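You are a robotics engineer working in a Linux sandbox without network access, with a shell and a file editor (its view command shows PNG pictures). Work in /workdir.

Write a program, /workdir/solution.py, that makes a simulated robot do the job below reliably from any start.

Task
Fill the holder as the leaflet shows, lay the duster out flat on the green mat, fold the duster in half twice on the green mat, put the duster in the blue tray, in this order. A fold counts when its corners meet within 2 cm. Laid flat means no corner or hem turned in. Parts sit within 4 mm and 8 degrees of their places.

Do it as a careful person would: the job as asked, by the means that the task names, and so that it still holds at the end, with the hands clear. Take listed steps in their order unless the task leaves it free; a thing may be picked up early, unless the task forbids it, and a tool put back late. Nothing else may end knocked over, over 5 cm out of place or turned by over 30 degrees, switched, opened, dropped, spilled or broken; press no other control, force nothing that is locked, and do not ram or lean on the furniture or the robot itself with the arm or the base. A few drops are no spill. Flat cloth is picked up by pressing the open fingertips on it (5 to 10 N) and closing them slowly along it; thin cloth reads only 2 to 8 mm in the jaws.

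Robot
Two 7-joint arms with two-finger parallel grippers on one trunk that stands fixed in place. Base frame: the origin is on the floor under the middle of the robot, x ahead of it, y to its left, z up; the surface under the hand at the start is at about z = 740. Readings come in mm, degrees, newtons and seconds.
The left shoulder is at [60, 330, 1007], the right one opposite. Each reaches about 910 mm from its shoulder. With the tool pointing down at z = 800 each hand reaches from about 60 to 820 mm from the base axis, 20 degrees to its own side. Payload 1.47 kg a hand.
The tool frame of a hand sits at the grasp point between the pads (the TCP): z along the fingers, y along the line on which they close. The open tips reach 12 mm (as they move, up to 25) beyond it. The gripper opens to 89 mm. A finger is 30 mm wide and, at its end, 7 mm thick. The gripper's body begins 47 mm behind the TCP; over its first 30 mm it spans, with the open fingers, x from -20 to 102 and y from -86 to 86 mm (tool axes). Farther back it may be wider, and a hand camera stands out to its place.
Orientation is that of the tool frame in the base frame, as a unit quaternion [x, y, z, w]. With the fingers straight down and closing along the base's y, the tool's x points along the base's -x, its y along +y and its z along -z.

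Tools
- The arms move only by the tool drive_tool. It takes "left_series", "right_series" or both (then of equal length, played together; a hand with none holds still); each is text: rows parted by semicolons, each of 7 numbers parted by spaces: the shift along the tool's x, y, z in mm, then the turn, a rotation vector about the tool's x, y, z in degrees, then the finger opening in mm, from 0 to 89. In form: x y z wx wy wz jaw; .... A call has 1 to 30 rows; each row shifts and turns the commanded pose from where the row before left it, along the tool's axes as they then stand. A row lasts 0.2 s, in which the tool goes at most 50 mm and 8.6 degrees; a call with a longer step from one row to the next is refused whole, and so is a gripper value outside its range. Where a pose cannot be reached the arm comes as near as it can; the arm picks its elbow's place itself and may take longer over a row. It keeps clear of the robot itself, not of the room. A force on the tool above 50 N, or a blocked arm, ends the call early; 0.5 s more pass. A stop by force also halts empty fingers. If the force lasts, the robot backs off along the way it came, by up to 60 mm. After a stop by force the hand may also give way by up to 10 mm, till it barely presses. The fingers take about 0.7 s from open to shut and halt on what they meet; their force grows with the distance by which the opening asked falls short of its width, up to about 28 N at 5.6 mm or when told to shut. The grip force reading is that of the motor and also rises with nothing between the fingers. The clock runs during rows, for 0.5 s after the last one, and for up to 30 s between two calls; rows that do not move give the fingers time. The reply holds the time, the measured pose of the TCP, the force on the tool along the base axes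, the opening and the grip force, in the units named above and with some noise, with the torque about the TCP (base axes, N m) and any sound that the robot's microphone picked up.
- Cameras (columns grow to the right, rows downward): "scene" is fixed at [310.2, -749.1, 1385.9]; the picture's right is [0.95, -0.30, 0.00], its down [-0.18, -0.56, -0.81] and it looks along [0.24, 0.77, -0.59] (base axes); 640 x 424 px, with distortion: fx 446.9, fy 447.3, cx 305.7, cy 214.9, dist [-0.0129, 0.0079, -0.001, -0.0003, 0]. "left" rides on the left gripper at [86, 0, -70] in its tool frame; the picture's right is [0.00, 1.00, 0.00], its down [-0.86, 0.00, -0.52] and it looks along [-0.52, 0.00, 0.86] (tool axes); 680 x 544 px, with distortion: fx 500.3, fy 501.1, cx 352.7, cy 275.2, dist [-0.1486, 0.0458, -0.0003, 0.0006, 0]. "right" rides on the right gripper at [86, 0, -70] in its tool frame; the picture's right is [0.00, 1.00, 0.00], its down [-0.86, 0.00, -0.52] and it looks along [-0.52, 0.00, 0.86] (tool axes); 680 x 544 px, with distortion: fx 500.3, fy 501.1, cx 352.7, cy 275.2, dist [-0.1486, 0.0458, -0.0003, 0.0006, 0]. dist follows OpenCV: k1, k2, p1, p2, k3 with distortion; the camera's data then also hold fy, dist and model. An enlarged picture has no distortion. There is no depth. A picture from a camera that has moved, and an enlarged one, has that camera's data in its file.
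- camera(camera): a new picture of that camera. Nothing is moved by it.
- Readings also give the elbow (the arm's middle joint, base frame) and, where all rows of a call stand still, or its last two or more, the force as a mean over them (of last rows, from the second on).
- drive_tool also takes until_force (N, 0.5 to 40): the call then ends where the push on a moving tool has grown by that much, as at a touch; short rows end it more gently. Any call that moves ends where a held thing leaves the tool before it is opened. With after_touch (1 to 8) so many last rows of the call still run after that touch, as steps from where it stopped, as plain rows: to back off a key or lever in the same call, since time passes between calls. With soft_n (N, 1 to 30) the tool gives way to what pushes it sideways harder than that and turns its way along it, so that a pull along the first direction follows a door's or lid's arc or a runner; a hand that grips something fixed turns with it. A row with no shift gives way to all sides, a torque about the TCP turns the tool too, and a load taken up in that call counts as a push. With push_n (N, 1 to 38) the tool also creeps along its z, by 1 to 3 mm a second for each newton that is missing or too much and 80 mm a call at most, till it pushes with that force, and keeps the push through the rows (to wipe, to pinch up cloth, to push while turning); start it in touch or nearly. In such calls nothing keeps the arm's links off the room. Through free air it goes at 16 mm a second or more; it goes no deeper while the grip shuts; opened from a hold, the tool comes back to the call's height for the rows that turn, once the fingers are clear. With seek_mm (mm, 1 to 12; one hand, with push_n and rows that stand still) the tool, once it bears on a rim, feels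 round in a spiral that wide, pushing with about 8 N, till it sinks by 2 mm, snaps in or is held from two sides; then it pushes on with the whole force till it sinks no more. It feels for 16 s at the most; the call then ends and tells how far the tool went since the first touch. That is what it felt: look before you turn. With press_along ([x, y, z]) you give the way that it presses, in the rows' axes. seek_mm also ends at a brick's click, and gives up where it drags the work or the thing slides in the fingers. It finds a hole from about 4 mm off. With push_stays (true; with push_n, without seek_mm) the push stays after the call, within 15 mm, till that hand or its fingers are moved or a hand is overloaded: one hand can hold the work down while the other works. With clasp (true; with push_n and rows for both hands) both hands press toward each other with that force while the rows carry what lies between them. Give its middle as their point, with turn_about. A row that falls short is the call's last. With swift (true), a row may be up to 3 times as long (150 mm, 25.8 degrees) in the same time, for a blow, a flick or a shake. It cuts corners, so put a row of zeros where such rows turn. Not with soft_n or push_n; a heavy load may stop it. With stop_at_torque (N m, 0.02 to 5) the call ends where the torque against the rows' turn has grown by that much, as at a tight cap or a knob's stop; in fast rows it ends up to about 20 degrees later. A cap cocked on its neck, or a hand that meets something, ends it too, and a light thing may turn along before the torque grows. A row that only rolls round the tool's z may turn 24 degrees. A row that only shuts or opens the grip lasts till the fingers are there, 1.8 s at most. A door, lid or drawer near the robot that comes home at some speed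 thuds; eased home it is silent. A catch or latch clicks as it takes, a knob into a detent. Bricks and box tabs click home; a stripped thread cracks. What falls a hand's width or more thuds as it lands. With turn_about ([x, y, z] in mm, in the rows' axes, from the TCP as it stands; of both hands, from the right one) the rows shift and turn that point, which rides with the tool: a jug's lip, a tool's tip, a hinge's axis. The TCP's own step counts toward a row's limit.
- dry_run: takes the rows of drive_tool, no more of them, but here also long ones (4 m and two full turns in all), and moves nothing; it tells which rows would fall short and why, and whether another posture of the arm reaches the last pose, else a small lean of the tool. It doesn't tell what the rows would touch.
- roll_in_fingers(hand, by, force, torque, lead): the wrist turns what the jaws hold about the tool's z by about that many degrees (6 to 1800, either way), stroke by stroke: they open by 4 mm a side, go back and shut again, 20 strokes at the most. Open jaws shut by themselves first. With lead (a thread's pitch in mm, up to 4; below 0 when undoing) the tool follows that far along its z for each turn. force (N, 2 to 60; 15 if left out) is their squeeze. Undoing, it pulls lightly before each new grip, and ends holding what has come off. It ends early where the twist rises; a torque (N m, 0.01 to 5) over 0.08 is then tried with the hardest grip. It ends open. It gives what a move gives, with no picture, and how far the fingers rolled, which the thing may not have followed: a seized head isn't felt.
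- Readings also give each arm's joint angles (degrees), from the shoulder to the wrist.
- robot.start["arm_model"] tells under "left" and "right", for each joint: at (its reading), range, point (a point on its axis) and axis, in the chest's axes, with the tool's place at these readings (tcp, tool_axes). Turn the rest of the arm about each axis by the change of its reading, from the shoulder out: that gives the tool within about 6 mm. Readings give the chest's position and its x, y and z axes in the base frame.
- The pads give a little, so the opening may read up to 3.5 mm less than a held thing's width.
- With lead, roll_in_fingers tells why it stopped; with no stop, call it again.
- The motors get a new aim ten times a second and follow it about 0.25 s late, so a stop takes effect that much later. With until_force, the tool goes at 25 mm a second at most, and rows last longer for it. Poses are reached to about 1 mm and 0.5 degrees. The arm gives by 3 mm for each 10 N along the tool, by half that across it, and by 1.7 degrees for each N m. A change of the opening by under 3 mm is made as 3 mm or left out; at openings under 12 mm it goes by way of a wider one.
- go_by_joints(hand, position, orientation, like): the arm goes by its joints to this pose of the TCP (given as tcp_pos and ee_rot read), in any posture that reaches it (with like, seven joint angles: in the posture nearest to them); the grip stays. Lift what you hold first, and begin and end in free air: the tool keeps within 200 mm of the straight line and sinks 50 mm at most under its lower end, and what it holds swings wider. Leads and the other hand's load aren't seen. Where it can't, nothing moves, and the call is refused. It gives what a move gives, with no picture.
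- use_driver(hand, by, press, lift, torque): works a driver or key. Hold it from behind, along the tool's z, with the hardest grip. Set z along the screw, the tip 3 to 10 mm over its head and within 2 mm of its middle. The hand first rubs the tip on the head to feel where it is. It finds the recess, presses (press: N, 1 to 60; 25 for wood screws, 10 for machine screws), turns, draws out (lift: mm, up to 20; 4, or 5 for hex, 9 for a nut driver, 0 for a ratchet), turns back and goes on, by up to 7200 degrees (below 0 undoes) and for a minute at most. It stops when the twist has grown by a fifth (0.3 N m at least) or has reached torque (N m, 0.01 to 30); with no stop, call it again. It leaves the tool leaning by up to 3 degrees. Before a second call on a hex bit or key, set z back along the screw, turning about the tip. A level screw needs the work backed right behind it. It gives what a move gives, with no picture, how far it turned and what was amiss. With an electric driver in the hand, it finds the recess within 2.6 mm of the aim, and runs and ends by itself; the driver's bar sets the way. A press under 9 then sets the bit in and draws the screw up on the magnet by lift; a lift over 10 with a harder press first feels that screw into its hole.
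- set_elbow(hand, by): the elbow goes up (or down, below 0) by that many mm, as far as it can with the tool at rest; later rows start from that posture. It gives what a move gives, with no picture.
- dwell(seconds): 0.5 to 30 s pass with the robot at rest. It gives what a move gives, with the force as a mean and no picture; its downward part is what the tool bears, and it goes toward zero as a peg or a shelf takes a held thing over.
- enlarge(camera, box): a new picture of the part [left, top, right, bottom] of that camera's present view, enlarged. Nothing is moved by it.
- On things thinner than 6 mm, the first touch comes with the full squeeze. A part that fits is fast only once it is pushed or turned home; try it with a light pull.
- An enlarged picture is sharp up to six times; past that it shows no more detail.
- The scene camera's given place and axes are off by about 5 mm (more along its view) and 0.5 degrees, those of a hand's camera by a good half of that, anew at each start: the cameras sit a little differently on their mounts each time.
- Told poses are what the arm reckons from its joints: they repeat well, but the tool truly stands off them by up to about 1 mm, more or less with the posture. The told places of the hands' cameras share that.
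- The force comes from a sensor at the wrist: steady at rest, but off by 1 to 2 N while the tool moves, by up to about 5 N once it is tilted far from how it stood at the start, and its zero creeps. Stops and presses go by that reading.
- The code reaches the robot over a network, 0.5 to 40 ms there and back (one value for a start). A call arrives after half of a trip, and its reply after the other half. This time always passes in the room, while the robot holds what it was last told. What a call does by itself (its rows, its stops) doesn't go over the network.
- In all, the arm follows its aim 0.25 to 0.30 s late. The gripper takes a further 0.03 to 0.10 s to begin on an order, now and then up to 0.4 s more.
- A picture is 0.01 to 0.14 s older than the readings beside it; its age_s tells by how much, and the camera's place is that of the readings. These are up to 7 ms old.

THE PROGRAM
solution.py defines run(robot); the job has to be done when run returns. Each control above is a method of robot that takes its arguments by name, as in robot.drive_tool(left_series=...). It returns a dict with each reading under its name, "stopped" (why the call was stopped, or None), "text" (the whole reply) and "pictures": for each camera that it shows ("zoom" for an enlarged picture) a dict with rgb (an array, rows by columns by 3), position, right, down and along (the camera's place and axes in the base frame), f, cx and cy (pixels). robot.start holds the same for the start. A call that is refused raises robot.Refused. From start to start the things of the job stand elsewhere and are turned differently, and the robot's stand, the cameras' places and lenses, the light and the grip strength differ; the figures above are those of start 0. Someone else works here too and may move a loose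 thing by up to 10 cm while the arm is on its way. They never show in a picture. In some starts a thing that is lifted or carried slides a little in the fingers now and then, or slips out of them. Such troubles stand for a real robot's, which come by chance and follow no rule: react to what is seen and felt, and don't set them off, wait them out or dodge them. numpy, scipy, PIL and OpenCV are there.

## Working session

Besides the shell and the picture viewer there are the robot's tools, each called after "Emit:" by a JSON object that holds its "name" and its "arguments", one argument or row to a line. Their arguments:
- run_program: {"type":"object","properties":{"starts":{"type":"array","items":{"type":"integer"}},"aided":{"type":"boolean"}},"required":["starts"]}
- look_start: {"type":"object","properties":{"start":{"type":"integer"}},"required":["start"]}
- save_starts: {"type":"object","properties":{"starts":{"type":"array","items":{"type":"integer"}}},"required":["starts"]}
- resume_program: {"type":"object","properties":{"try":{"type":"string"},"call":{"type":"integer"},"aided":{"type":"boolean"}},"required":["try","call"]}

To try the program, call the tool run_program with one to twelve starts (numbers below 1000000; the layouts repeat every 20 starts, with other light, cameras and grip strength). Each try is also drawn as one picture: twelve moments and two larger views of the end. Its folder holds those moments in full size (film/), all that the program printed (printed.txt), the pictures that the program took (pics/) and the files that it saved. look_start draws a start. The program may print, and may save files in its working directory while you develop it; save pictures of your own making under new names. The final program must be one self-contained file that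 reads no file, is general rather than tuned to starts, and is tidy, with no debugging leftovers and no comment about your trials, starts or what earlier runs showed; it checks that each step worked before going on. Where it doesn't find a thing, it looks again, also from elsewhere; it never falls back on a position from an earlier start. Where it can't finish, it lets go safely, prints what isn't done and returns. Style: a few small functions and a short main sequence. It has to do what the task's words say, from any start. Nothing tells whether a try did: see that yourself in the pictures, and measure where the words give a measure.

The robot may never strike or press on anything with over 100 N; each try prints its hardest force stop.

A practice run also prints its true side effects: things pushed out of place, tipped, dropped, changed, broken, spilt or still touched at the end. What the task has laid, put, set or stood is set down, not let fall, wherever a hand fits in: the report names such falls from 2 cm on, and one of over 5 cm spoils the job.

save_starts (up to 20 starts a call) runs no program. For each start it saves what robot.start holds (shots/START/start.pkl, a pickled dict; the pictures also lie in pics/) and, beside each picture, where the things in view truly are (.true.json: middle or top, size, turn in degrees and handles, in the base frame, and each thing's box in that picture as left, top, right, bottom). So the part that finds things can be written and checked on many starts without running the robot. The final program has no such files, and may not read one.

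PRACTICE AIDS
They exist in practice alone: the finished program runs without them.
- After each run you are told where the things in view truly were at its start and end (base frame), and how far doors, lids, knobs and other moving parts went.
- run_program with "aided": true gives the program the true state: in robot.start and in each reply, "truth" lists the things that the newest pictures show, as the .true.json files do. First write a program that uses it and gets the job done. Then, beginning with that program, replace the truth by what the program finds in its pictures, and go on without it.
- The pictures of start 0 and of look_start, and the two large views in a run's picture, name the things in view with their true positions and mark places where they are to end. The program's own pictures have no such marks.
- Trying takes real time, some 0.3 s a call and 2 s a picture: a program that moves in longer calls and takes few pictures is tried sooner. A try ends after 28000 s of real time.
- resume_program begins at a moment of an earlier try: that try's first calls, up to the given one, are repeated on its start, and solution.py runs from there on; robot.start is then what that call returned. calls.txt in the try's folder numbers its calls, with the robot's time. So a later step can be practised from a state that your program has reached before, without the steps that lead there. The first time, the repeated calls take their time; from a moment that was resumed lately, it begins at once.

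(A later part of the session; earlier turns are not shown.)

View /workdir/v/a.jpg

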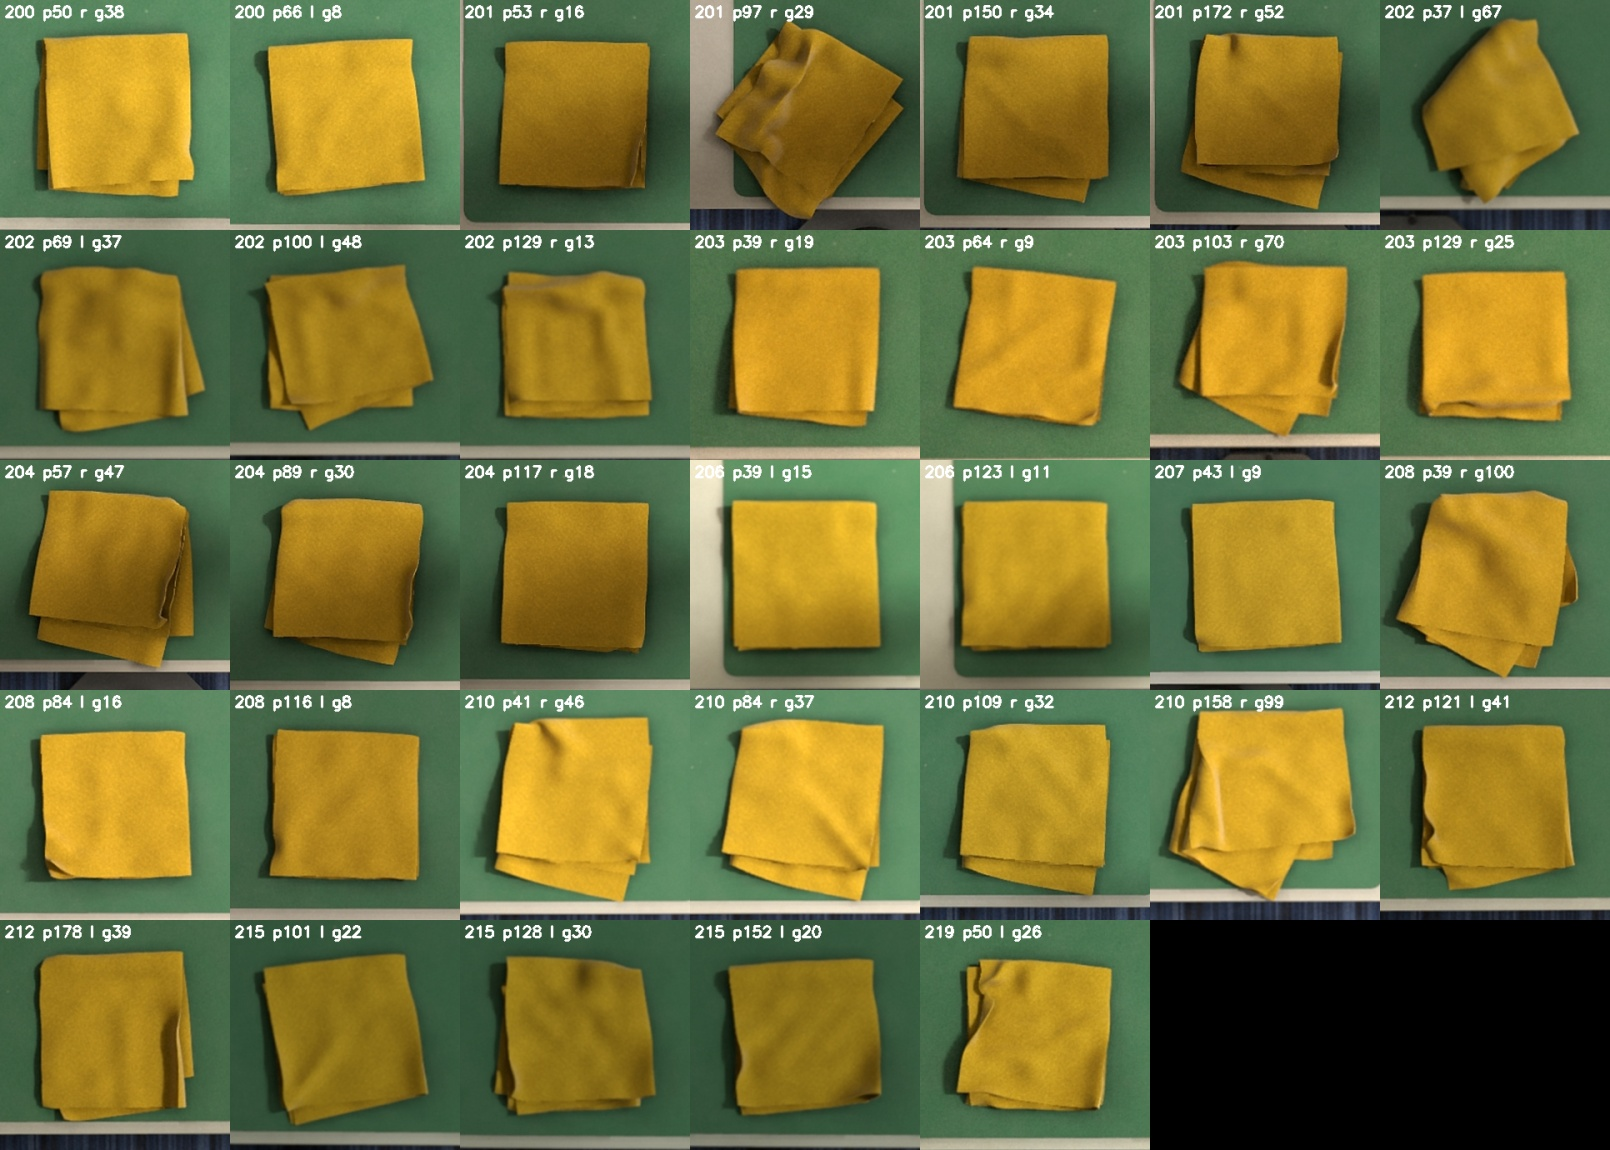

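```bash
cd /workdir && wc -l src/*.py && cat src/1_*.py src/2_*.py
```

```text
   146 src/1_head.py
   292 src/2_vision.py
   208 src/3_arms.py
   390 src/4_holder.py
   740 src/5_cloth.py
    72 src/6_main.py
   180 src/dev.py
    38 src/e.py
    35 src/m.py
    12 src/p.py
    12 src/q.py
    55 src/q_turn.py
    55 src/r.py
    58 src/r_brush.py
    64 src/r_trail.py
    13 src/ridge_old.py
    31 src/s.py
    11 src/x.py
    31 src/y.py
  2443 total
"""Fill the wooden holder, then lay the duster flat, fold it twice and put it in the tray.

Lengths are in mm and angles in degrees, in the robot's base frame. A hand's pose is
(x, y, z, yaw, lean, roll), with the fingers straight down where lean and roll are 0.
"""
from collections import namedtuple
from contextlib import suppress
from copy import copy
from itertools import combinations, permutations, product

import cv2
import numpy as np
from scipy import ndimage
from scipy.optimize import least_squares
from scipy.spatial import cKDTree
from scipy.spatial.transform import Rotation

UP = np.array([0.0, 0.0, 1.0])
SIDE = {"left": 1, "right": -1}
OPEN = 89
CAMERA = np.array([86.0, 0.0, -70.0])
PLUMB_LEAN = -31
TABLE_Z, MAT_Z, HOLDER_Z = 740.0, 742.0, 768.0
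MAT_SIZE, TRAY_SIZE, HOLDER_SIZE = (340, 340), (190, 190), (232, 58)
HOLE_DEPTH, HOLE_PLAY = 19, 0.8

# A part is a stack of bands: (bottom, top, bottom radius, top radius, colour).
Part = namedtuple("Part", "name hole radius height grip_height key bands")
PARTS = (
    Part("spray bottle", -92, 17, 114, 67, 1,
         ((0, 20, 17, 17, "white"), (20, 68, 17, 17, "blue"), (68, 78, 17, 17, "white"),
          (78, 90, 17, 9, "white"), (90, 102, 9, 9, "black"), (102, 114, 6.5, 6.5, "white"))),
    Part("glue stick", -47, 11, 88, 74, 2,
         ((0, 12, 10.5, 10.5, "purple"), (12, 64, 11, 11, "white"), (64, 88, 10.7, 10.7, "purple"))),
    Part("grease pot", 3, 22, 48, 42, 1, ((0, 36, 22, 22, "cream"), (36, 48, 22.3, 22.3, "red"))),
    Part("oil bottle", 56, 14, 98, 48, 3,
         ((0, 23, 14, 14, "yellow"), (23, 54, 14, 14, "green"), (54, 58, 14, 14, "yellow"),
          (58, 68, 14, 7, "yellow"), (68, 76, 7.3, 7.3, "green"), (76, 98, 7.3, 2, "green"))),
    Part("nozzle tube", 97, 8, 64, 52, 0, ((0, 51, 8, 8, "yellow"), (51, 64, 8, 8, "black"))),
)

Flat = namedtuple("Flat", "centre yaw size")
Stance = namedtuple("Stance", "foot axis")


class Unfinished(Exception):
    """A step could not be done."""


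# ---------------------------------------------------------------- geometry

def unit(v):
    return v / np.maximum(np.linalg.norm(v, axis=-1, keepdims=True), 1e-9)


def length(v):
    return np.linalg.norm(v, axis=-1)


def wrap(angle):
    return (angle + 180) % 360 - 180


def heading(angle):
    angle = np.radians(angle)
    return np.stack([np.cos(angle), np.sin(angle), np.zeros_like(angle)], axis=-1)


def bearing(v):
    return np.degrees(np.arctan2(v[..., 1], v[..., 0]))


def at_height(point, z):
    return np.array([point[0], point[1], z], float)


def ramp(value, zero, one):
    return np.clip((value - zero) / (one - zero), 0, 1)


def cheapest(plans):
    return min(plans, key=lambda plan: plan[0])


def grid(centre, half, step):
    """Level square grid of points, indexed [x, y]."""
    ticks = np.arange(-half, half + step / 2, step)
    x, y = np.meshgrid(ticks, ticks, indexing="ij")
    return centre + np.stack([x, y, np.zeros_like(x)], axis=-1)


def corners_of(flat):
    signs = np.array([[1, 1], [-1, 1], [-1, -1], [1, -1]])
    return flat.centre + (signs * flat.size / 2) @ heading([flat.yaw, flat.yaw + 90])


def outside(flat, points):
    """Level distance of points from a rectangle, below 0 inside it."""
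    over = np.abs((points - flat.centre) @ heading([flat.yaw, flat.yaw + 90]).T) - np.divide(flat.size, 2)
    return length(np.maximum(over, 0)) + np.minimum(over.max(axis=-1), 0)


def ring(axis, count):
    """Unit vectors all round an axis."""
    u = unit(np.cross(axis, UP if abs(axis[2]) < 0.7 else [1.0, 0, 0]))
    return heading(np.arange(count) * 360 / count)[:, :2] @ [u, np.cross(axis, u)]


def tool_axes(pose):
    """Rotation matrix whose columns are the tool's axes."""
    yaw, lean, roll = pose[-3:]
    return Rotation.from_euler("ZYX", [yaw, -lean, roll], degrees=True).as_matrix() * [-1, 1, -1]


def pose_of(place, axes):
    yaw, pitch, roll = Rotation.from_matrix(axes * [-1, 1, -1]).as_euler("ZYX", degrees=True)
    return np.array([*place, yaw, -pitch, roll])


def pose_with(tool_point, place, yaw, lean=0, roll=0):
    """The pose that brings a point given in the tool frame to a place."""
    return np.array([*(place - tool_axes((yaw, lean, roll)) @ tool_point), yaw, lean, roll])


def shifted(pose, shift):
    return np.array([*(pose[:3] + shift), *pose[3:]])


def tip_reach(jaw):
    """How far the fingertips stand beyond the TCP at an opening."""
    return np.sqrt(55 ** 2 - (jaw / 2 - 9) ** 2) - 30


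def finger_boxes(jaw):
    """The fingers as boxes (x range, y range, z range) in the tool frame."""
    tip, inner = tip_reach(jaw), jaw / 2
    return [((-wide, wide), (side * inner, side * (inner + thick)), (tip - back, tip - front))
            for side in (1, -1)
            for wide, thick, front, back in ((15, 7, 0, 20), (15, 13, 20, 42), (13, 22, 42, 54), (13, 34, 54, 72))]


def box_points(box, step):
    ticks = [np.linspace(a, b, int(abs(b - a) / step) + 2) for a, b in box]
    return np.stack(np.meshgrid(*ticks), axis=-1).reshape(-1, 3)


# ---------------------------------------------------------------- pictures

def white_of(rgb):
    """The colour of the white table, taken round the green mat where a picture shows that."""
    red, green, blue = np.moveaxis(cv2.blur(rgb, (5, 5)).astype(float), -1, 0)
    pale = (green > 100) & (green < 250) & (red > 0.93 * green) & (blue > 0.68 * red) & (blue < 1.04 * red)
    mat = ndimage.minimum_filter((green > 1.15 * red) & (green > 1.1 * blue), 15)
    for chosen in (pale & ndimage.maximum_filter(mat, 121), pale):
        if chosen.sum() > 500:
            dim = chosen & (red <= max(248, np.quantile(red[chosen], 0.1)))
            shares = [np.median(red[dim] / green[dim]), 1, np.quantile(blue[chosen] / green[chosen], 0.6)]
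            return np.median(green[chosen]) * np.array(shares)
    return np.full(3, 170.0)


def balanced(rgb, white, burnt):
    """A picture divided by its white, with burnt-out channels made good from the others."""
    red, green, blue = np.moveaxis(rgb / white, -1, 0)
    green = green + burnt[..., 1] * np.maximum(blue - green, 0.7 * (green - blue))
    red = red + burnt[..., 0] * np.maximum(green + 0.25 * (green - blue) - red, 0)
    return cv2.GaussianBlur(np.dstack([red, green, blue]).astype(np.float32), (0, 0), 0.8)


def colour_maps(rgb, glare):
    """How well each pixel of a balanced picture matches each named colour, from 0 to 1."""
    hue, sat, val = np.moveaxis(cv2.cvtColor(rgb, cv2.COLOR_RGB2HSV), -1, 0)

    def near(middle, spread):
        return ramp(np.abs(wrap(hue - middle)), spread + 10, spread)

    timber = near(45, 13) * ramp(sat, 0.1, 0.16) * ramp(sat, 0.42, 0.32) * val
    brightest = np.maximum(cv2.dilate(np.maximum(timber, glare * val), np.ones((31, 31))), 0.4)
    return {
        "white": ramp(sat, 0.32, 0.2) * ramp(val, 0.25, 0.45),
        "black": ramp(sat * val, 0.16, 0.07) * (0.3 * ramp(val, 1.1, 0.8) + 0.7 * ramp(val, 0.6, 0.3)),
        "cream": near(60, 30) * ramp(sat, 0.5, 0.38) * ramp(val, 0.15, 0.3),
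        "red": near(0, 12) * ramp(sat, 0.15, 0.35),
        "yellow": near(46, 14) * ramp(sat, 0.33, 0.5),
        "green": near(135, 12) * ramp(sat, 0.38, 0.54),
        "mat": near(147, 18) * ramp(sat, 0.1, 0.22),
        "blue": near(216, 12) * ramp(sat, 0.1, 0.28) * ramp(val, 0.2, 0.45),
        "purple": near(259, 14) * ramp(sat, 0.2, 0.36),
        "wood": np.maximum(ramp(timber / brightest, 0.6, 0.9), 0.65 * glare),
    }


class Picture:
    """A hand camera's picture with its geometry, its colours and the part not hidden by the fingers."""

    def __init__(self, shot, white, pose, jaw):
        self.eye = np.array(shot["position"])
        self.axes = np.array([shot["right"], shot["down"], shot["along"]])
        self.focal = np.array([shot["f"], shot.get("fy", shot["f"])])
        self.middle = np.array([shot["cx"], shot["cy"]])
        self.dist = np.array(shot.get("dist", np.zeros(5)), float)
        burnt = ramp(cv2.blur(shot["rgb"].astype(np.float32), (3, 3)), 248, 253)
        self.rgb = balanced(shot["rgb"], white, burnt)
        self.colours = colour_maps(self.rgb, burnt[..., 1])
        self.clear = np.ones(self.rgb.shape[:2], np.float32)
        for box in finger_boxes(jaw):
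            corners = self.pixels(pose[:3] + box_points(box, 100) @ tool_axes(pose).T)
            hull = cv2.convexHull(corners.astype(np.int32))
            cv2.fillConvexPoly(self.clear, hull, 0)
            cv2.polylines(self.clear, [hull], True, 0, 24)

    def pixels(self, points):
        local = (points - self.eye) @ self.axes.T
        depth = np.maximum(local[..., 2], 1e-3)
        x, y = np.clip(local[..., 0] / depth, -2, 2), np.clip(local[..., 1] / depth, -2, 2)
        k1, k2, p1, p2, k3 = self.dist
        r2 = x * x + y * y
        gain = 1 + r2 * (k1 + r2 * (k2 + r2 * k3))
        bent = [x * gain + 2 * p1 * x * y + p2 * (r2 + 2 * x * x), y * gain + 2 * p2 * x * y + p1 * (r2 + 2 * y * y)]
        return np.stack(bent, axis=-1) * self.focal + self.middle

    def on_level(self, point, z):
        """Where the line of sight through a point meets the height z."""
        return self.eye + (point - self.eye) * (z - self.eye[2]) / (point[2] - self.eye[2])


def sample(image, pixels):
    return ndimage.map_coordinates(image, [pixels[..., 1], pixels[..., 0]], order=1)


def colour_at(pictures, colour, points):
    """The mean match of a colour at points, and whether any picture shows them."""
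    total, count = 0, 0
    for picture in pictures:
        pixels = picture.pixels(points)
        clear = sample(picture.clear, pixels)
        total, count = total + clear * sample(picture.colours[colour], pixels), count + clear
    return total / np.maximum(count, 1e-3), count > 0.5


def find_edges(picture, pixels, normals, colours, reach):
    """Along each outward normal, the offset at which its colour ends, and how clear that edge is."""
    offsets = np.arange(-reach - 3, reach + 3.1, 0.5)
    lines = pixels[:, None] + offsets[:, None] * normals[:, None]
    match = np.zeros(lines.shape[:2])
    for colour in set(colours):
        match[colours == colour] = sample(picture.colours[colour], lines[colours == colour])
    tone = np.sqrt(np.stack([sample(picture.rgb[..., k], lines) for k in range(3)], axis=-1) + 0.02)
    clear = sample(picture.clear, lines)
    ends = np.clip(match[:, :-12] - match[:, 12:], 0, 0.5) * 2 * clear[:, :-12] * clear[:, 12:]
    strength, offsets = ends * length(tone[:, 8:-4] - tone[:, 4:-8]), offsets[6:-6]
    peak = offsets[np.argmax(strength * np.exp(-0.5 * (offsets / reach) ** 2), axis=1)]
    strength = strength * (np.abs(offsets - peak[:, None]) <= 1.5)
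    weight = strength ** 3 + 1e-12
    return weight @ offsets / weight.sum(axis=1), ramp(strength.max(axis=1), 0.015, 0.06)


def fit_edges(pictures, outline, place, slack, reaches):
    """Fit a model's outline to colour edges; give its parameters and the share of edges that agree.

    outline(picture, parameters) gives model points, outward picture normals and inner colours;
    place(parameters, model points) gives base points; slack is each parameter's likely size.
    """
    parameters = np.zeros(len(slack))
    for reach in reaches:
        found = []
        for picture in pictures:
            points, normals, colours = outline(picture, parameters)
            placed = place(parameters, points)
            pixels = picture.pixels(placed)
            span = np.ceil(max(2, reach * picture.focal[0] / length(placed - picture.eye).mean()))
            offsets, weights = find_edges(picture, pixels, normals, colours, span)
            found.append((picture, points, normals, pixels + offsets[:, None] * normals, weights))
        weights = np.concatenate([entry[-1] for entry in found])

        def misses(trial):
            return np.concatenate([((picture.pixels(place(trial, points)) - edges) * normals).sum(axis=1)
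                                   for picture, points, normals, edges, _ in found])

        def residuals(trial):
            tolerance = max(0.7, span / 5)
            miss = misses(trial) / tolerance
            return np.r_[weights * tolerance * np.sign(miss) * np.sqrt(np.log1p(miss ** 2)), trial / slack]

        parameters = least_squares(residuals, parameters, x_scale=slack, max_nfev=15).x
    shown = sum(sample(picture.clear, edges).sum() for picture, _, _, edges, _ in found)
    return parameters, (weights * (np.abs(misses(parameters)) < 1.5)).sum() / max(shown, 40)


# ---------------------------------------------------------------- finding the rigid things

def find_flat(pictures, colour, size, centre, half, yaws, holes=(), rim=np.inf):
    """The rectangle of a size, with a rim of a colour, that fits best round a centre, and its score from 0 to 1."""
    step = 3
    pad = int((np.hypot(*size) / 2 + 30) / step)
    points = grid(centre, half + pad * step, step)
    match, seen = colour_at(pictures, colour, points)
    evidence = ((2 * match - 1) * seen).astype(np.float32)
    patch = grid(np.zeros(3), pad * step, step)
    best = (None, -1)
    for yaw in yaws:
        gap = outside(Flat(np.zeros(3), yaw, size), patch)
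        body, rest = (gap < 0) & (gap > -rim), (gap > 6) & (gap < 22)
        for along, radius in holes:
            hole = length(patch - along * heading(yaw)) < radius
            body, rest = body & ~hole, rest + 4 * hole
        kernel = (0.55 * body / body.sum() - 0.45 * rest / rest.sum()).astype(np.float32)
        score = cv2.filter2D(evidence, -1, kernel, borderType=cv2.BORDER_CONSTANT)[pad:-pad, pad:-pad]
        index = np.unravel_index(np.argmax(score), score.shape)
        if score[index] > best[1]:
            best = (Flat(points[pad:, pad:][index], yaw, size), score[index])
    return best


def fit_flat(pictures, colour, flat, holes=(), lift=0.2, reaches=(8, 4, 2)):
    """Refine a rectangle on its edges; give it and the share of edges that agree."""
    corners = corners_of(Flat(np.zeros(3), 0, flat.size))
    points, outward = [], []
    for a, b in zip(corners, np.roll(corners, -1, axis=0)):
        points.append(np.linspace(a, b, int(length(b - a) / 3))[1:-1])
        outward.append(np.tile(unit(np.cross(b - a, UP)), (len(points[-1]), 1)))
    for along, radius in holes:
        outward.append(-ring(UP, 48))
        points.append([along, 0, 0] - radius * outward[-1])
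    points, outward = np.vstack(points), np.vstack(outward)

    def place(change, model):
        turn = Rotation.from_euler("z", flat.yaw + change[3], degrees=True)
        return flat.centre + change[:3] + turn.apply(model)

    def outline(picture, change):
        normals = picture.pixels(place(change, points + outward)) - picture.pixels(place(change, points))
        return points, unit(normals), np.full(len(points), colour)

    change, share = fit_edges(pictures, outline, place, np.array([20, 20, lift, 10]), reaches)
    return Flat(flat.centre + change[:3], flat.yaw + change[3], flat.size), share


def holes_of(parts):
    return [(part.hole, part.radius + HOLE_PLAY) for part in parts]


def part_scores(pictures, part, feet, axis):
    """How well the pictures show the part with its foot at each of these places, from 0 to 1."""
    around = ring(axis, 12)
    top = part.bands[-1]
    faces = [band + (False,) for band in part.bands] + [(top[1], top[1], top[3], 0, top[4], False)]
    low, high, _, _, colour = part.bands[part.key]
    faces.append((low, high, part.radius + 6, part.radius + 6, colour, True))
    hits, areas = {}, {}
    for low, high, wide, narrow, colour, beside in faces:
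        points = np.vstack([axis * (low + t * (high - low)) + around * (wide + t * (narrow - wide))
                            for t in (0.3, 0.7)])
        normals = np.tile(around * (high - low) + axis * (wide - narrow), (2, 1)) * (wide + narrow) / 8
        for picture in pictures:
            placed = feet[:, None] + points
            pixels = picture.pixels(placed)
            area = (unit(picture.eye - placed) * normals).sum(axis=-1)
            match = sample(picture.colours[colour], pixels)
            if beside:
                area, match = 30.0 * (np.abs(area) < 0.2 * length(normals)), 1 - match
            area = np.maximum(area, 0) * sample(picture.clear, pixels)
            hits[colour, beside] = hits.get((colour, beside), 0) + (area * match).sum(axis=1)
            areas[colour, beside] = areas.get((colour, beside), 0) + area.sum(axis=1)
    doubt = {key: 0.0 if key == (part.bands[part.key][4], False) else 0.6 for key in hits}
    shares = [(hits[key] + 30 * doubt[key]) / (areas[key] + 30) for key in hits]
    return np.prod(shares, axis=0) ** (1 / len(shares))


def fit_part(pictures, part, stance, lift, tilt, reaches=(4, 2, 1)):
    """Refine a stance on the outlines of the part's bands; give it and the share that agree."""
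    around = ring(stance.axis, 48)
    pivot = stance.axis * part.grip_height

    def turn(change):
        return Rotation.from_rotvec(change[3:] @ around[[0, 12]], degrees=True)

    def place(change, model):
        return stance.foot + pivot + change[:3] + turn(change).apply(model - pivot)

    def outline(picture, change):
        level = (picture.eye - stance.foot) @ stance.axis
        points, normals, colours, nearer = [], [], [], []
        for low, high, wide, narrow, colour in sorted(part.bands, key=lambda band: abs(band[0] + band[1] - 2 * level)):
            rims = np.vstack([stance.axis * low + around * wide, stance.axis * high + around * narrow])
            pixels = picture.pixels(place(change, rims)).astype(np.float32)
            hull = cv2.convexHull(pixels, returnPoints=False).ravel()
            for a, b in zip(hull, np.roll(hull, -1)):
                run = pixels[b] - pixels[a]
                count = 1 + int(length(run) / 6)
                for t in (np.arange(count) + 0.5) / count:
                    if all(cv2.pointPolygonTest(other, tuple(pixels[a] + t * run), True) < -2 for other in nearer):
                        points.append(rims[a] + t * (rims[b] - rims[a]))
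                        normals.append([run[1], -run[0]])
                        colours.append(colour)
            nearer.append(pixels[hull])
        return np.array(points), unit(np.array(normals)), np.array(colours)

    change, share = fit_edges(pictures, outline, place, np.array([20, 20, lift, tilt, tilt]), reaches)
    return Stance(place(change, np.zeros(3)), turn(change).apply(stance.axis)), share


def find_part(pictures, part, spots, axes):
    """The stance that fits best with the part's middle over one of these spots, and its score."""
    low, high, _, _, colour = part.bands[part.key]
    spreads = []
    for picture in pictures:
        match = picture.colours[colour] * picture.clear
        wider = int(3.5 * part.radius * picture.focal[0] / (picture.eye[2] - TABLE_Z - part.height))
        spreads.append(cv2.dilate(cv2.morphologyEx(match, cv2.MORPH_TOPHAT, np.ones((wider, wider))), np.ones((25, 25))))
    leads = []
    for axis in axes:
        feet = spots + UP * rest_height(part, axis) - axis * part.height / 2
        marked = [sample(spread, picture.pixels(feet + axis * (low + high) / 2))
                  for spread, picture in zip(spreads, pictures)]
        feet = feet[np.max(marked, axis=0) > 0.6]
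        scores = part_scores(pictures, part, feet, axis) if len(feet) else np.zeros(1)
        for _ in range(3):
            if scores.max() > 0.35:
                leads.append((scores.max(), Stance(feet[np.argmax(scores)], axis)))
                scores[length(feet - leads[-1][1].foot) < 20] = 0
    best = (None, 0)
    for score, stance in sorted(leads, key=lambda lead: -lead[0])[:5]:
        tilt = 0.3 if abs(stance.axis[2]) > 0.7 else 5
        stances, shares = zip(*(fit_part([picture], part, stance, 0.2, tilt) for picture in pictures))
        weights = np.square(shares) + 1e-6
        score *= np.sqrt(np.average(shares, weights=weights))
        if score > best[1]:
            foot, axis = np.average(stances, axis=0, weights=weights)
            best = (Stance(foot, unit(axis)), score)
    return best


def rest_height(part, axis):
    """How high the middle of a part is over the surface that it rests on."""
    return abs(axis[2]) * part.height / 2 + length(axis[:2]) * part.radius
```

```bash
cd /workdir && cat src/4_*.py
```

```text
# ---------------------------------------------------------------- what is on the table

UPRIGHT = [UP]
FALLEN = [-UP, *heading(np.arange(0, 360, 12))]


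class Table:
    """Where the rigid things were last seen."""

    def __init__(self):
        self.mat = self.tray = self.holder = self.duster = self.crossing = None
        self.stances = {}
        self.seated, self.handled = set(), set()
        self.heap = np.zeros((0, 3))
        self.trailed = np.zeros(3)
        self.goes, self.nudged = 0, False

    def hole(self, part):
        return self.holder.centre + part.hole * heading(self.holder.yaw)

    def stance(self, part):
        return Stance(self.hole(part) - HOLE_DEPTH * UP, UP) if part in self.seated else self.stances.get(part)

    def spots(self, centre, half):
        """Places on the table round a centre, clear of the duster."""
        spots = grid(at_height(centre, MAT_Z), half, 3).reshape(-1, 3)
        room, _ = cKDTree(self.heap[:, :2]).query(spots[:, :2])
        return spots[(spots[:, 0] > self.near_edge()) & (room > 18)]

    def near_edge(self):
        return self.mat.centre[0] - MAT_SIZE[0] / 2 - 22

    def obstacles(self, but=None):
        """A cloud of points on all that the hands must not touch while they handle a part, or else the duster."""
        clouds = [self.heap] if but else []
        for flat, depth in ((self.holder, 24), (self.tray, 16)):
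            half = np.divide(flat.size, 2)
            block = box_points(((-half[0], half[0]), (-half[1], half[1]), (-depth, 2)), 8)
            walls = block[(np.abs(block[:, :2]) > half - 1).any(axis=1) | (flat is self.holder)]
            clouds.append(flat.centre + walls @ [heading(flat.yaw), heading(flat.yaw + 90), UP])
        for part in PARTS:
            stance = self.stance(part)
            if stance and part != but:
                clouds += [stance.foot + stance.axis * level + ring(stance.axis, 16) * radius
                           for low, high, wide, narrow, _ in part.bands
                           for level, radius in np.linspace((low, wide), (high, narrow), int((high - low) / 8) + 2)]
        return np.vstack(clouds)

    def see_holder(self, pictures):
        if self.holder:
            search = (self.holder.centre, 130, self.holder.yaw + np.arange(-60, 61, 4))
        else:
            search = (at_height(self.mat.centre, HOLDER_Z), 390, np.arange(0, 360, 4))
        flat, score = find_flat(pictures, "wood", HOLDER_SIZE, *search, holes_of(PARTS))
        guesses = [flat, self.holder or flat._replace(yaw=flat.yaw + 180)]
        fits = [fit_flat(pictures, "wood", guess, holes_of(set(PARTS) - self.seated)) for guess in guesses]
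        flat, share = max(fits, key=lambda fit: fit[1])
        found = share > 0.25 and (score > 0.3 or bool(self.seated))
        self.holder = flat if found else self.holder
        return found

    def see_square(self, pictures, colour, size, z, rim=np.inf):
        flat, score = find_flat(pictures, colour, size, np.array([720, -100, z]), 510, np.arange(-45, 45, 3), rim=rim)
        return fit_flat(pictures, colour, flat)[0] if score > 0.55 else None

    def see_tray(self, pictures):
        tray = self.see_square(pictures, "blue", TRAY_SIZE, TABLE_Z + 20, 16)
        self.tray = tray or self.tray
        return tray

    def see_part(self, pictures, part, spots):
        stance, score = find_part(pictures, part, spots, UPRIGHT)
        if score < 0.5 or part in self.handled:
            stance, score = max((stance, score), find_part(pictures, part, spots[::2], FALLEN), key=lambda fit: fit[1])
        self.stances[part] = stance if score > 0.35 else None
        return self.stances[part]

    def see_heap(self, pictures):
        points = grid(at_height(self.mat.centre, MAT_Z + 15), 540, 6)
        match, _ = colour_at(pictures, "yellow", points)
        self.heap = points[ndimage.binary_opening(match > 0.6, iterations=3)] + 15 * UP


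def survey(arms, table):
    """Find the mat, the tray, the holder and the loose parts, from as many places as it takes."""
    pictures = []
    arms.untwist()
    if table.mat is None:
        for x in (520, 400, 640):
            pictures += arms.look_with_both(np.array([x, 0, 0]), 550)
            table.mat = table.see_square(pictures, "mat", MAT_SIZE, MAT_Z)
            if table.mat:
                break
        else:
            raise Unfinished("the green mat was not found")
    for ahead, height, apart in ((30, 470, 160), (130, 500, 200), (-40, 500, 260), (60, 550, 330)):
        pictures = pictures[-2:] + arms.look_with_both(table.mat.centre + [ahead, 0, 0], height, apart)
        table.see_tray(pictures)
        table.see_heap(pictures)
        missing = [part.name for part in PARTS if part not in table.seated
                   and not table.see_part(pictures, part, table.spots(table.mat.centre, 420))]
        missing += ["holder"] * (not table.see_holder(pictures)) + ["blue tray"] * (not table.tray)
        if not missing:
            return
    raise Unfinished("not found: " + ", ".join(missing))


def look_at_tray(arms, table):
    """Find the tray anew, from as many places as it takes; tell whether it was seen."""
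    hand, pictures = "left" if table.tray.centre[1] > 0 else "right", []
    for x, y, z in ((-55, 0, 450), (-60, 120, 540), (30, -90, 540)):
        arms.travel_alone(hand, view_pose(hand, table.tray.centre + [x, y, z]), jaw=OPEN, settle=1)
        pictures.append(arms.look(hand))
        if table.see_tray(pictures):
            return True
    return False


# ---------------------------------------------------------------- filling the holder

PAD = np.array([0.0, 0.0, 12.0])
POKES = np.array([(0, 0), (1.6, 0), (-1.6, 0), (0, 1.6), (0, -1.6), (3.2, 0), (-3.2, 0)])


def best_pose(hand, place, lean, jaw, obstacles, yaws=range(0, 360, 10)):
    """The cost and the pose of the best way to bring the pads to a place."""
    poses = [pose_with(PAD, place, yaw, lean) for yaw in yaws]
    costs = [max(strain(hand, pose), strain(hand, shifted(pose, 110 * UP))) for pose in poses]
    costs = [cost + (crowding(pose, jaw, obstacles) if cost < 100 else 200) for cost, pose in zip(costs, poses)]
    return min(costs), poses[np.argmin(costs)]


def plan_transfer(table, part, goal):
    """The cost, hand, opening, grasp pose and end pose of the best way to stand a part at goal."""
    stance, obstacles = table.stance(part), table.obstacles(but=part)
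    plans = []
    for hand, lean, spare in product(SIDE, (-20, -30, -8), (22, 10)):
        jaw = 2 * part.radius + spare
        taking, grasp = best_pose(hand, stance.foot + stance.axis * part.grip_height, lean, jaw, obstacles)
        putting, end = best_pose(hand, goal + UP * part.grip_height, lean, 2 * part.radius + 8, obstacles)
        plans.append((taking + putting + abs(lean + 20) - spare / 2, hand, jaw, grasp, end))
    return cheapest(plans)


def look_at_part(arms, table, part, hand, yaw):
    """Look closely at where a part was last seen; tell whether it is still about there."""
    before = table.stance(part)
    middle = before.foot + before.axis * part.height / 2
    views = [view_pose(hand, at_height(middle, 1040) + aside * heading(yaw), yaw) for aside in (75, -95)]
    for view in sorted(views, key=lambda view: strain(hand, view) > 30):
        arms.travel_alone(hand, view, jaw=OPEN, settle=1)
        after = table.see_part([arms.look(hand)], part, table.spots(middle, 120))
        if after:
            return length(after.foot - before.foot) < 20 and after.axis @ before.axis > 0.9
    return False


def holds(arms, hand, part):
    return abs(arms.opening(hand) - 2 * part.radius) < 4


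def let_go(arms, hand, part):
    arms.grip([hand], 2 * part.radius + 8)
    arms.shift([hand], 70 * UP, speed=120)


def take(arms, table, hand, part, jaw, grasp, headroom):
    """Close the fingers on a part; tell whether they hold it."""
    table.handled.add(part)
    table.stances[part] = None
    arms.travel_alone(hand, shifted(grasp, headroom * UP), jaw=jaw, height=905)
    if arms.move({hand: grasp}, speed=40, until_force=4):
        arms.grip([hand], 2 * part.radius - 8, steps=2)
        if holds(arms, hand, part):
            arms.jaws[hand] = 0
            return True
        arms.grip([hand], jaw)
    arms.shift([hand], 90 * UP, speed=120)
    return False


def see_held(arms, hand, part, held, lift, tilt):
    """The stance in the tool frame of a part held over the mat, fitted from a guess."""
    pose = arms.pose(hand)
    axes = tool_axes(pose)
    guess = Stance(pose[:3] + axes @ held.foot, axes @ held.axis)
    stance, _ = fit_part([arms.look(hand)], part, guess, lift, tilt, (4 + lift, 2.5, 1, 1))
    return Stance((stance.foot - pose[:3]) @ axes, stance.axis @ axes)


def carrying_height(table, part, start, end, spare):
    """The height of the hand at which it passes over all that is near its way, with room to spare under the part."""
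    obstacles = table.obstacles(but=part)
    gaps, _ = cKDTree(np.linspace(start[:2], end[:2], 60)).query(obstacles[:, :2])
    under_part = obstacles[gaps < part.radius + 30, 2].max(initial=MAT_Z)
    under_hand = obstacles[gaps < 130, 2].max(initial=MAT_Z)
    return max(under_part + spare + part.grip_height, under_hand + 20) + PAD[2]


def carry(arms, table, hand, part, end, clear):
    """Carry the held part to at least a given height over a pose; tell whether it is still held."""
    height = carrying_height(table, part, arms.pose(hand), end, 45)
    over = max(end[2] + clear, carrying_height(table, part, end, end, 20))
    arrived = arms.travel({hand: shifted(end, (over - end[2]) * UP)}, height, speed=170, settle=1)
    return arrived and holds(arms, hand, part)


def set_down(arms, table, hand, part, end, held=None):
    """Put the held part on the mat; where its stance in the hand is given, level it first."""
    if carry(arms, table, hand, part, end, 25):
        if held:
            axis = see_held(arms, hand, part, held, 5, 6).axis
            end = np.array([*end[:4], np.degrees(np.arctan2(-axis[0], -axis[2])), 0])
            arms.move({hand: shifted(end, 25 * UP)}, speed=60)
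        arms.move({hand: shifted(end, -12 * UP)}, speed=20, until_force=2.5)
    let_go(arms, hand, part)


def free_spot(table, part):
    """A place on the mat with room round it, which both hands reach."""
    spots = grid(table.mat.centre, 120, 15).reshape(-1, 3)
    room, _ = cKDTree(table.obstacles(but=part)[:, :2]).query(spots[:, :2])
    return at_height(spots[np.argmax(np.minimum(room, 120) - length(spots[:, :2] - [430, 0]) / 8)], MAT_Z)


def rake(arms, table, part):
    """Draw a lying part that cannot be grasped out along its length, under the shut fingertips."""
    stance, obstacles = table.stance(part), table.obstacles(but=part)
    pull = 80 * at_height(stance.axis, 0) * np.sign(stance.axis @ (free_spot(table, part) - stance.foot))
    top = stance.foot + stance.axis * 0.4 * part.height + UP * part.radius
    poses = [(hand, tip_pose(top, yaw, *tilt)) for hand, yaw, tilt in product(SIDE, range(0, 360, 30), TILTS)]
    cost, hand, pose = cheapest((strain(hand, pose) + np.hypot(*pose[4:]) / 2
                                 + max(crowding(shifted(pose, share * pull), 0, obstacles) for share in (0, 0.5, 1)), hand, pose)
                                for hand, pose in poses)
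    table.stances[part] = None
    if cost < 110 and arms.travel_alone(hand, shifted(pose, 20 * UP), jaw=0):
        arms.move({hand: shifted(pose, -10 * UP)}, speed=15, until_force=2)
        arms.shift([hand], pull, speed=30, push_n=4, press_along=(-UP @ tool_axes(pose)).tolist())
        arms.shift([hand], 40 * UP, speed=60)


def turn_up(arms, table, part):
    """Bring a fallen part one step nearer to standing: into free room, or a quarter turn up."""
    stance, obstacles, spot = table.stance(part), table.obstacles(but=part), free_spot(table, part)
    lying = abs(stance.axis[2]) < 0.7
    along = min(part.grip_height, part.height / 2 + 10) if lying else part.height / 2
    place, jaw = stance.foot + stance.axis * along, 2 * part.radius + 20
    yaws = [bearing(stance.axis)] if lying else range(0, 360, 10)
    plans = []
    for hand in SIDE:
        raised = UP * max(0, 22 - part.radius)
        taking, grasp = best_pose(hand, place + raised, -50, jaw, obstacles, yaws)
        putting, end = best_pose(hand, spot + UP * (along if lying else part.radius), 40, jaw, obstacles)
        plans.append((taking + putting, hand, grasp, end))
        for flip, lean in product((0, 180), (0, -20, 20, -40, 40) if lying else ()):
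            raised = UP * max(0, 16 + abs(lean) / 6 - part.radius)
            taking, grasp = best_pose(hand, place + raised, lean, jaw, obstacles, [yaws[0] + flip])
            turns = easy_yaw(hand, spot) + flip + np.arange(-50, 51, 10)
            putting, end = best_pose(hand, spot + UP * part.radius + raised, lean, jaw, obstacles, turns)
            plans.append((taking + putting + 70 + abs(lean) / 2, hand, grasp, end))
    cost, hand, grasp, end = cheapest(plans)
    if cost > 220 + 3 * table.goes:
        rake(arms, table, part)
    elif look_at_part(arms, table, part, hand, easy_yaw(hand, place)):
        now = table.stance(part)
        grasp = shifted(grasp, at_height(now.foot + now.axis * along - place, 0))
        if take(arms, table, hand, part, jaw, grasp, 2 * part.radius + 15):
            set_down(arms, table, hand, part, end)


def see_hole(arms, table, hand, part):
    """The middle of the part's hole as the hand's camera shows it from close by, or None."""
    picture = arms.look(hand)
    holes = holes_of(set(PARTS) - table.seated)
    fits = []
    for along in (0, -9, 9):
        guess = table.holder._replace(centre=table.holder.centre + along * heading(table.holder.yaw))
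        flat, share = fit_flat([picture], "wood", guess, holes, 2.0, (6, 3, 1.2, 1.2))
        hole = Flat(flat.centre + part.hole * heading(flat.yaw), 0, (0, 0))
        rim, rim_share = fit_flat([picture], "wood", hole, holes_of([part._replace(hole=0)]), 0.01, (1.2,))
        if share > 0.3 and rim_share > 0.3 and abs(flat.centre[2] - HOLDER_Z) < 10:
            fits.append((share + rim_share, flat, (hole.centre + rim.centre) / 2))
    if not fits:
        return None
    _, flat, hole = max(fits, key=lambda fit: fit[0])
    table.holder = flat._replace(centre=at_height(flat.centre, HOLDER_Z))
    return hole


def insert(arms, hand, part, held, end, hole):
    """Lower the held part into the hole, trying beside the aim if need be; tell whether it went home."""
    rim = pose_with(held.foot, hole, *end[3:])
    sight = hole - rim[:3] - tool_axes(rim) @ CAMERA
    rim = shifted(rim, sight * (HOLDER_Z - hole[2]) / sight[2])
    arms.travel({hand: shifted(rim, 22 * UP)}, arms.pose(hand)[2], speed=100)
    depth = 0
    for aside in POKES:
        aim = shifted(rim, aside @ heading([end[3], end[3] + 90]))
        if arms.move({hand: shifted(aim, (4 - depth) * UP)}, speed=25, settle=1, until_force=3):
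            arms.move({hand: [shifted(aim, (2 - depth) * UP), shifted(aim, -27 * UP)]}, speed=15, until_force=3)
        if rim[2] - arms.pose(hand)[2] < 16:
            arms.press_down(hand, 4, 6)
        depth = rim[2] - arms.pose(hand)[2]
        if 6 < depth < HOLE_DEPTH + 5:
            return holds(arms, hand, part)
        arms.shift([hand], (max(depth, 0) + 9) * UP, speed=50)
        if abs(depth) > 6:
            break
        depth = min(depth, 0)
    return False


def look_at_holder(arms, table, hand):
    """Find the holder anew with one hand, which may be holding a part."""
    pictures = []
    for aside in (0, 90 * SIDE[hand]):
        eye = at_height(table.holder.centre, 1150) + [-50, aside, 0]
        arms.travel({hand: view_pose(hand, eye)}, height=960, speed=170, settle=1)
        pictures.append(arms.look(hand))
        if table.see_holder(pictures):
            return True
    return False


def seat(arms, table, part):
    """One go at standing an upright part in its hole."""
    cost, hand, jaw, grasp, end = plan_transfer(table, part, table.hole(part) - HOLE_DEPTH * UP)
    direct = cost < 150
    if not direct:
        cost, hand, jaw, grasp, end = plan_transfer(table, part, free_spot(table, part))
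    if not look_at_part(arms, table, part, hand, grasp[3]):
        return
    stance = table.stance(part)
    grasp = pose_with(PAD, stance.foot + stance.axis * part.grip_height, *grasp[3:])
    if not take(arms, table, hand, part, jaw, grasp, part.height - part.grip_height + 22):
        return
    axes = tool_axes(grasp)
    held = Stance((stance.foot - grasp[:3]) @ axes, stance.axis @ axes)
    held = see_held(arms, hand, part, held, 0.2, 1.0)
    for _ in range(2 if direct else 0):
        short = shifted(end, (2 * part.radius + 5) * heading(end[3]))
        if not carry(arms, table, hand, part, short, HOLE_DEPTH + 30):
            break
        hole = see_hole(arms, table, hand, part)
        if hole is not None and insert(arms, hand, part, held, end, hole):
            let_go(arms, hand, part)
            table.seated.add(part)
            return
        if hole is not None or not look_at_holder(arms, table, hand):
            break
        place = table.hole(part) + UP * (part.grip_height - HOLE_DEPTH)
        cost, end = best_pose(hand, place, grasp[4], 2 * part.radius + 8, table.obstacles(but=part))
        if cost > 150:
            break
    if holds(arms, hand, part):
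        place = free_spot(table, part) + UP * part.grip_height
        set_down(arms, table, hand, part, best_pose(hand, place, grasp[4], jaw, table.obstacles(but=part))[1], held)


def holder_is_full(arms, table):
    """Look at the holder again, from elsewhere if need be, and count a part as loose if it does not show in its hole."""
    unseen = table.seated
    for back, height, apart in ((110, 420, 140), (200, 400, 140), (20, 480, 230)):
        pictures = arms.look_with_both(table.holder.centre - [back, 0, 0], height, apart)
        table.see_holder(pictures)
        unseen = {part for part in unseen
                  if find_part(pictures, part, grid(table.stance(part).foot, 6, 3).reshape(-1, 3), UPRIGHT)[1] < 0.25}
        if unseen:
            table.see_heap(pictures)
            unseen = {part for part in unseen if length(table.heap - table.hole(part)).min(initial=99) > 20}
        if not unseen:
            break
    table.seated -= unseen
    return len(table.seated) == len(PARTS)


def fill_holder(arms, table):
    """Stand the parts in their holes, in the leaflet's order."""
    misses = 0
    while len(table.seated) < len(PARTS) or not holder_is_full(arms, table):
        part = next(part for part in PARTS if part not in table.seated)
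        if not table.stance(part) or misses % 3 == 2:
            survey(arms, table)
        (seat if table.stance(part).axis[2] > 0.9 else turn_up)(arms, table, part)
        misses = 0 if part in table.seated else misses + 1
        table.goes += 1
        if table.goes > 40:
            raise Unfinished(f"the {part.name} would not go into its hole")
```

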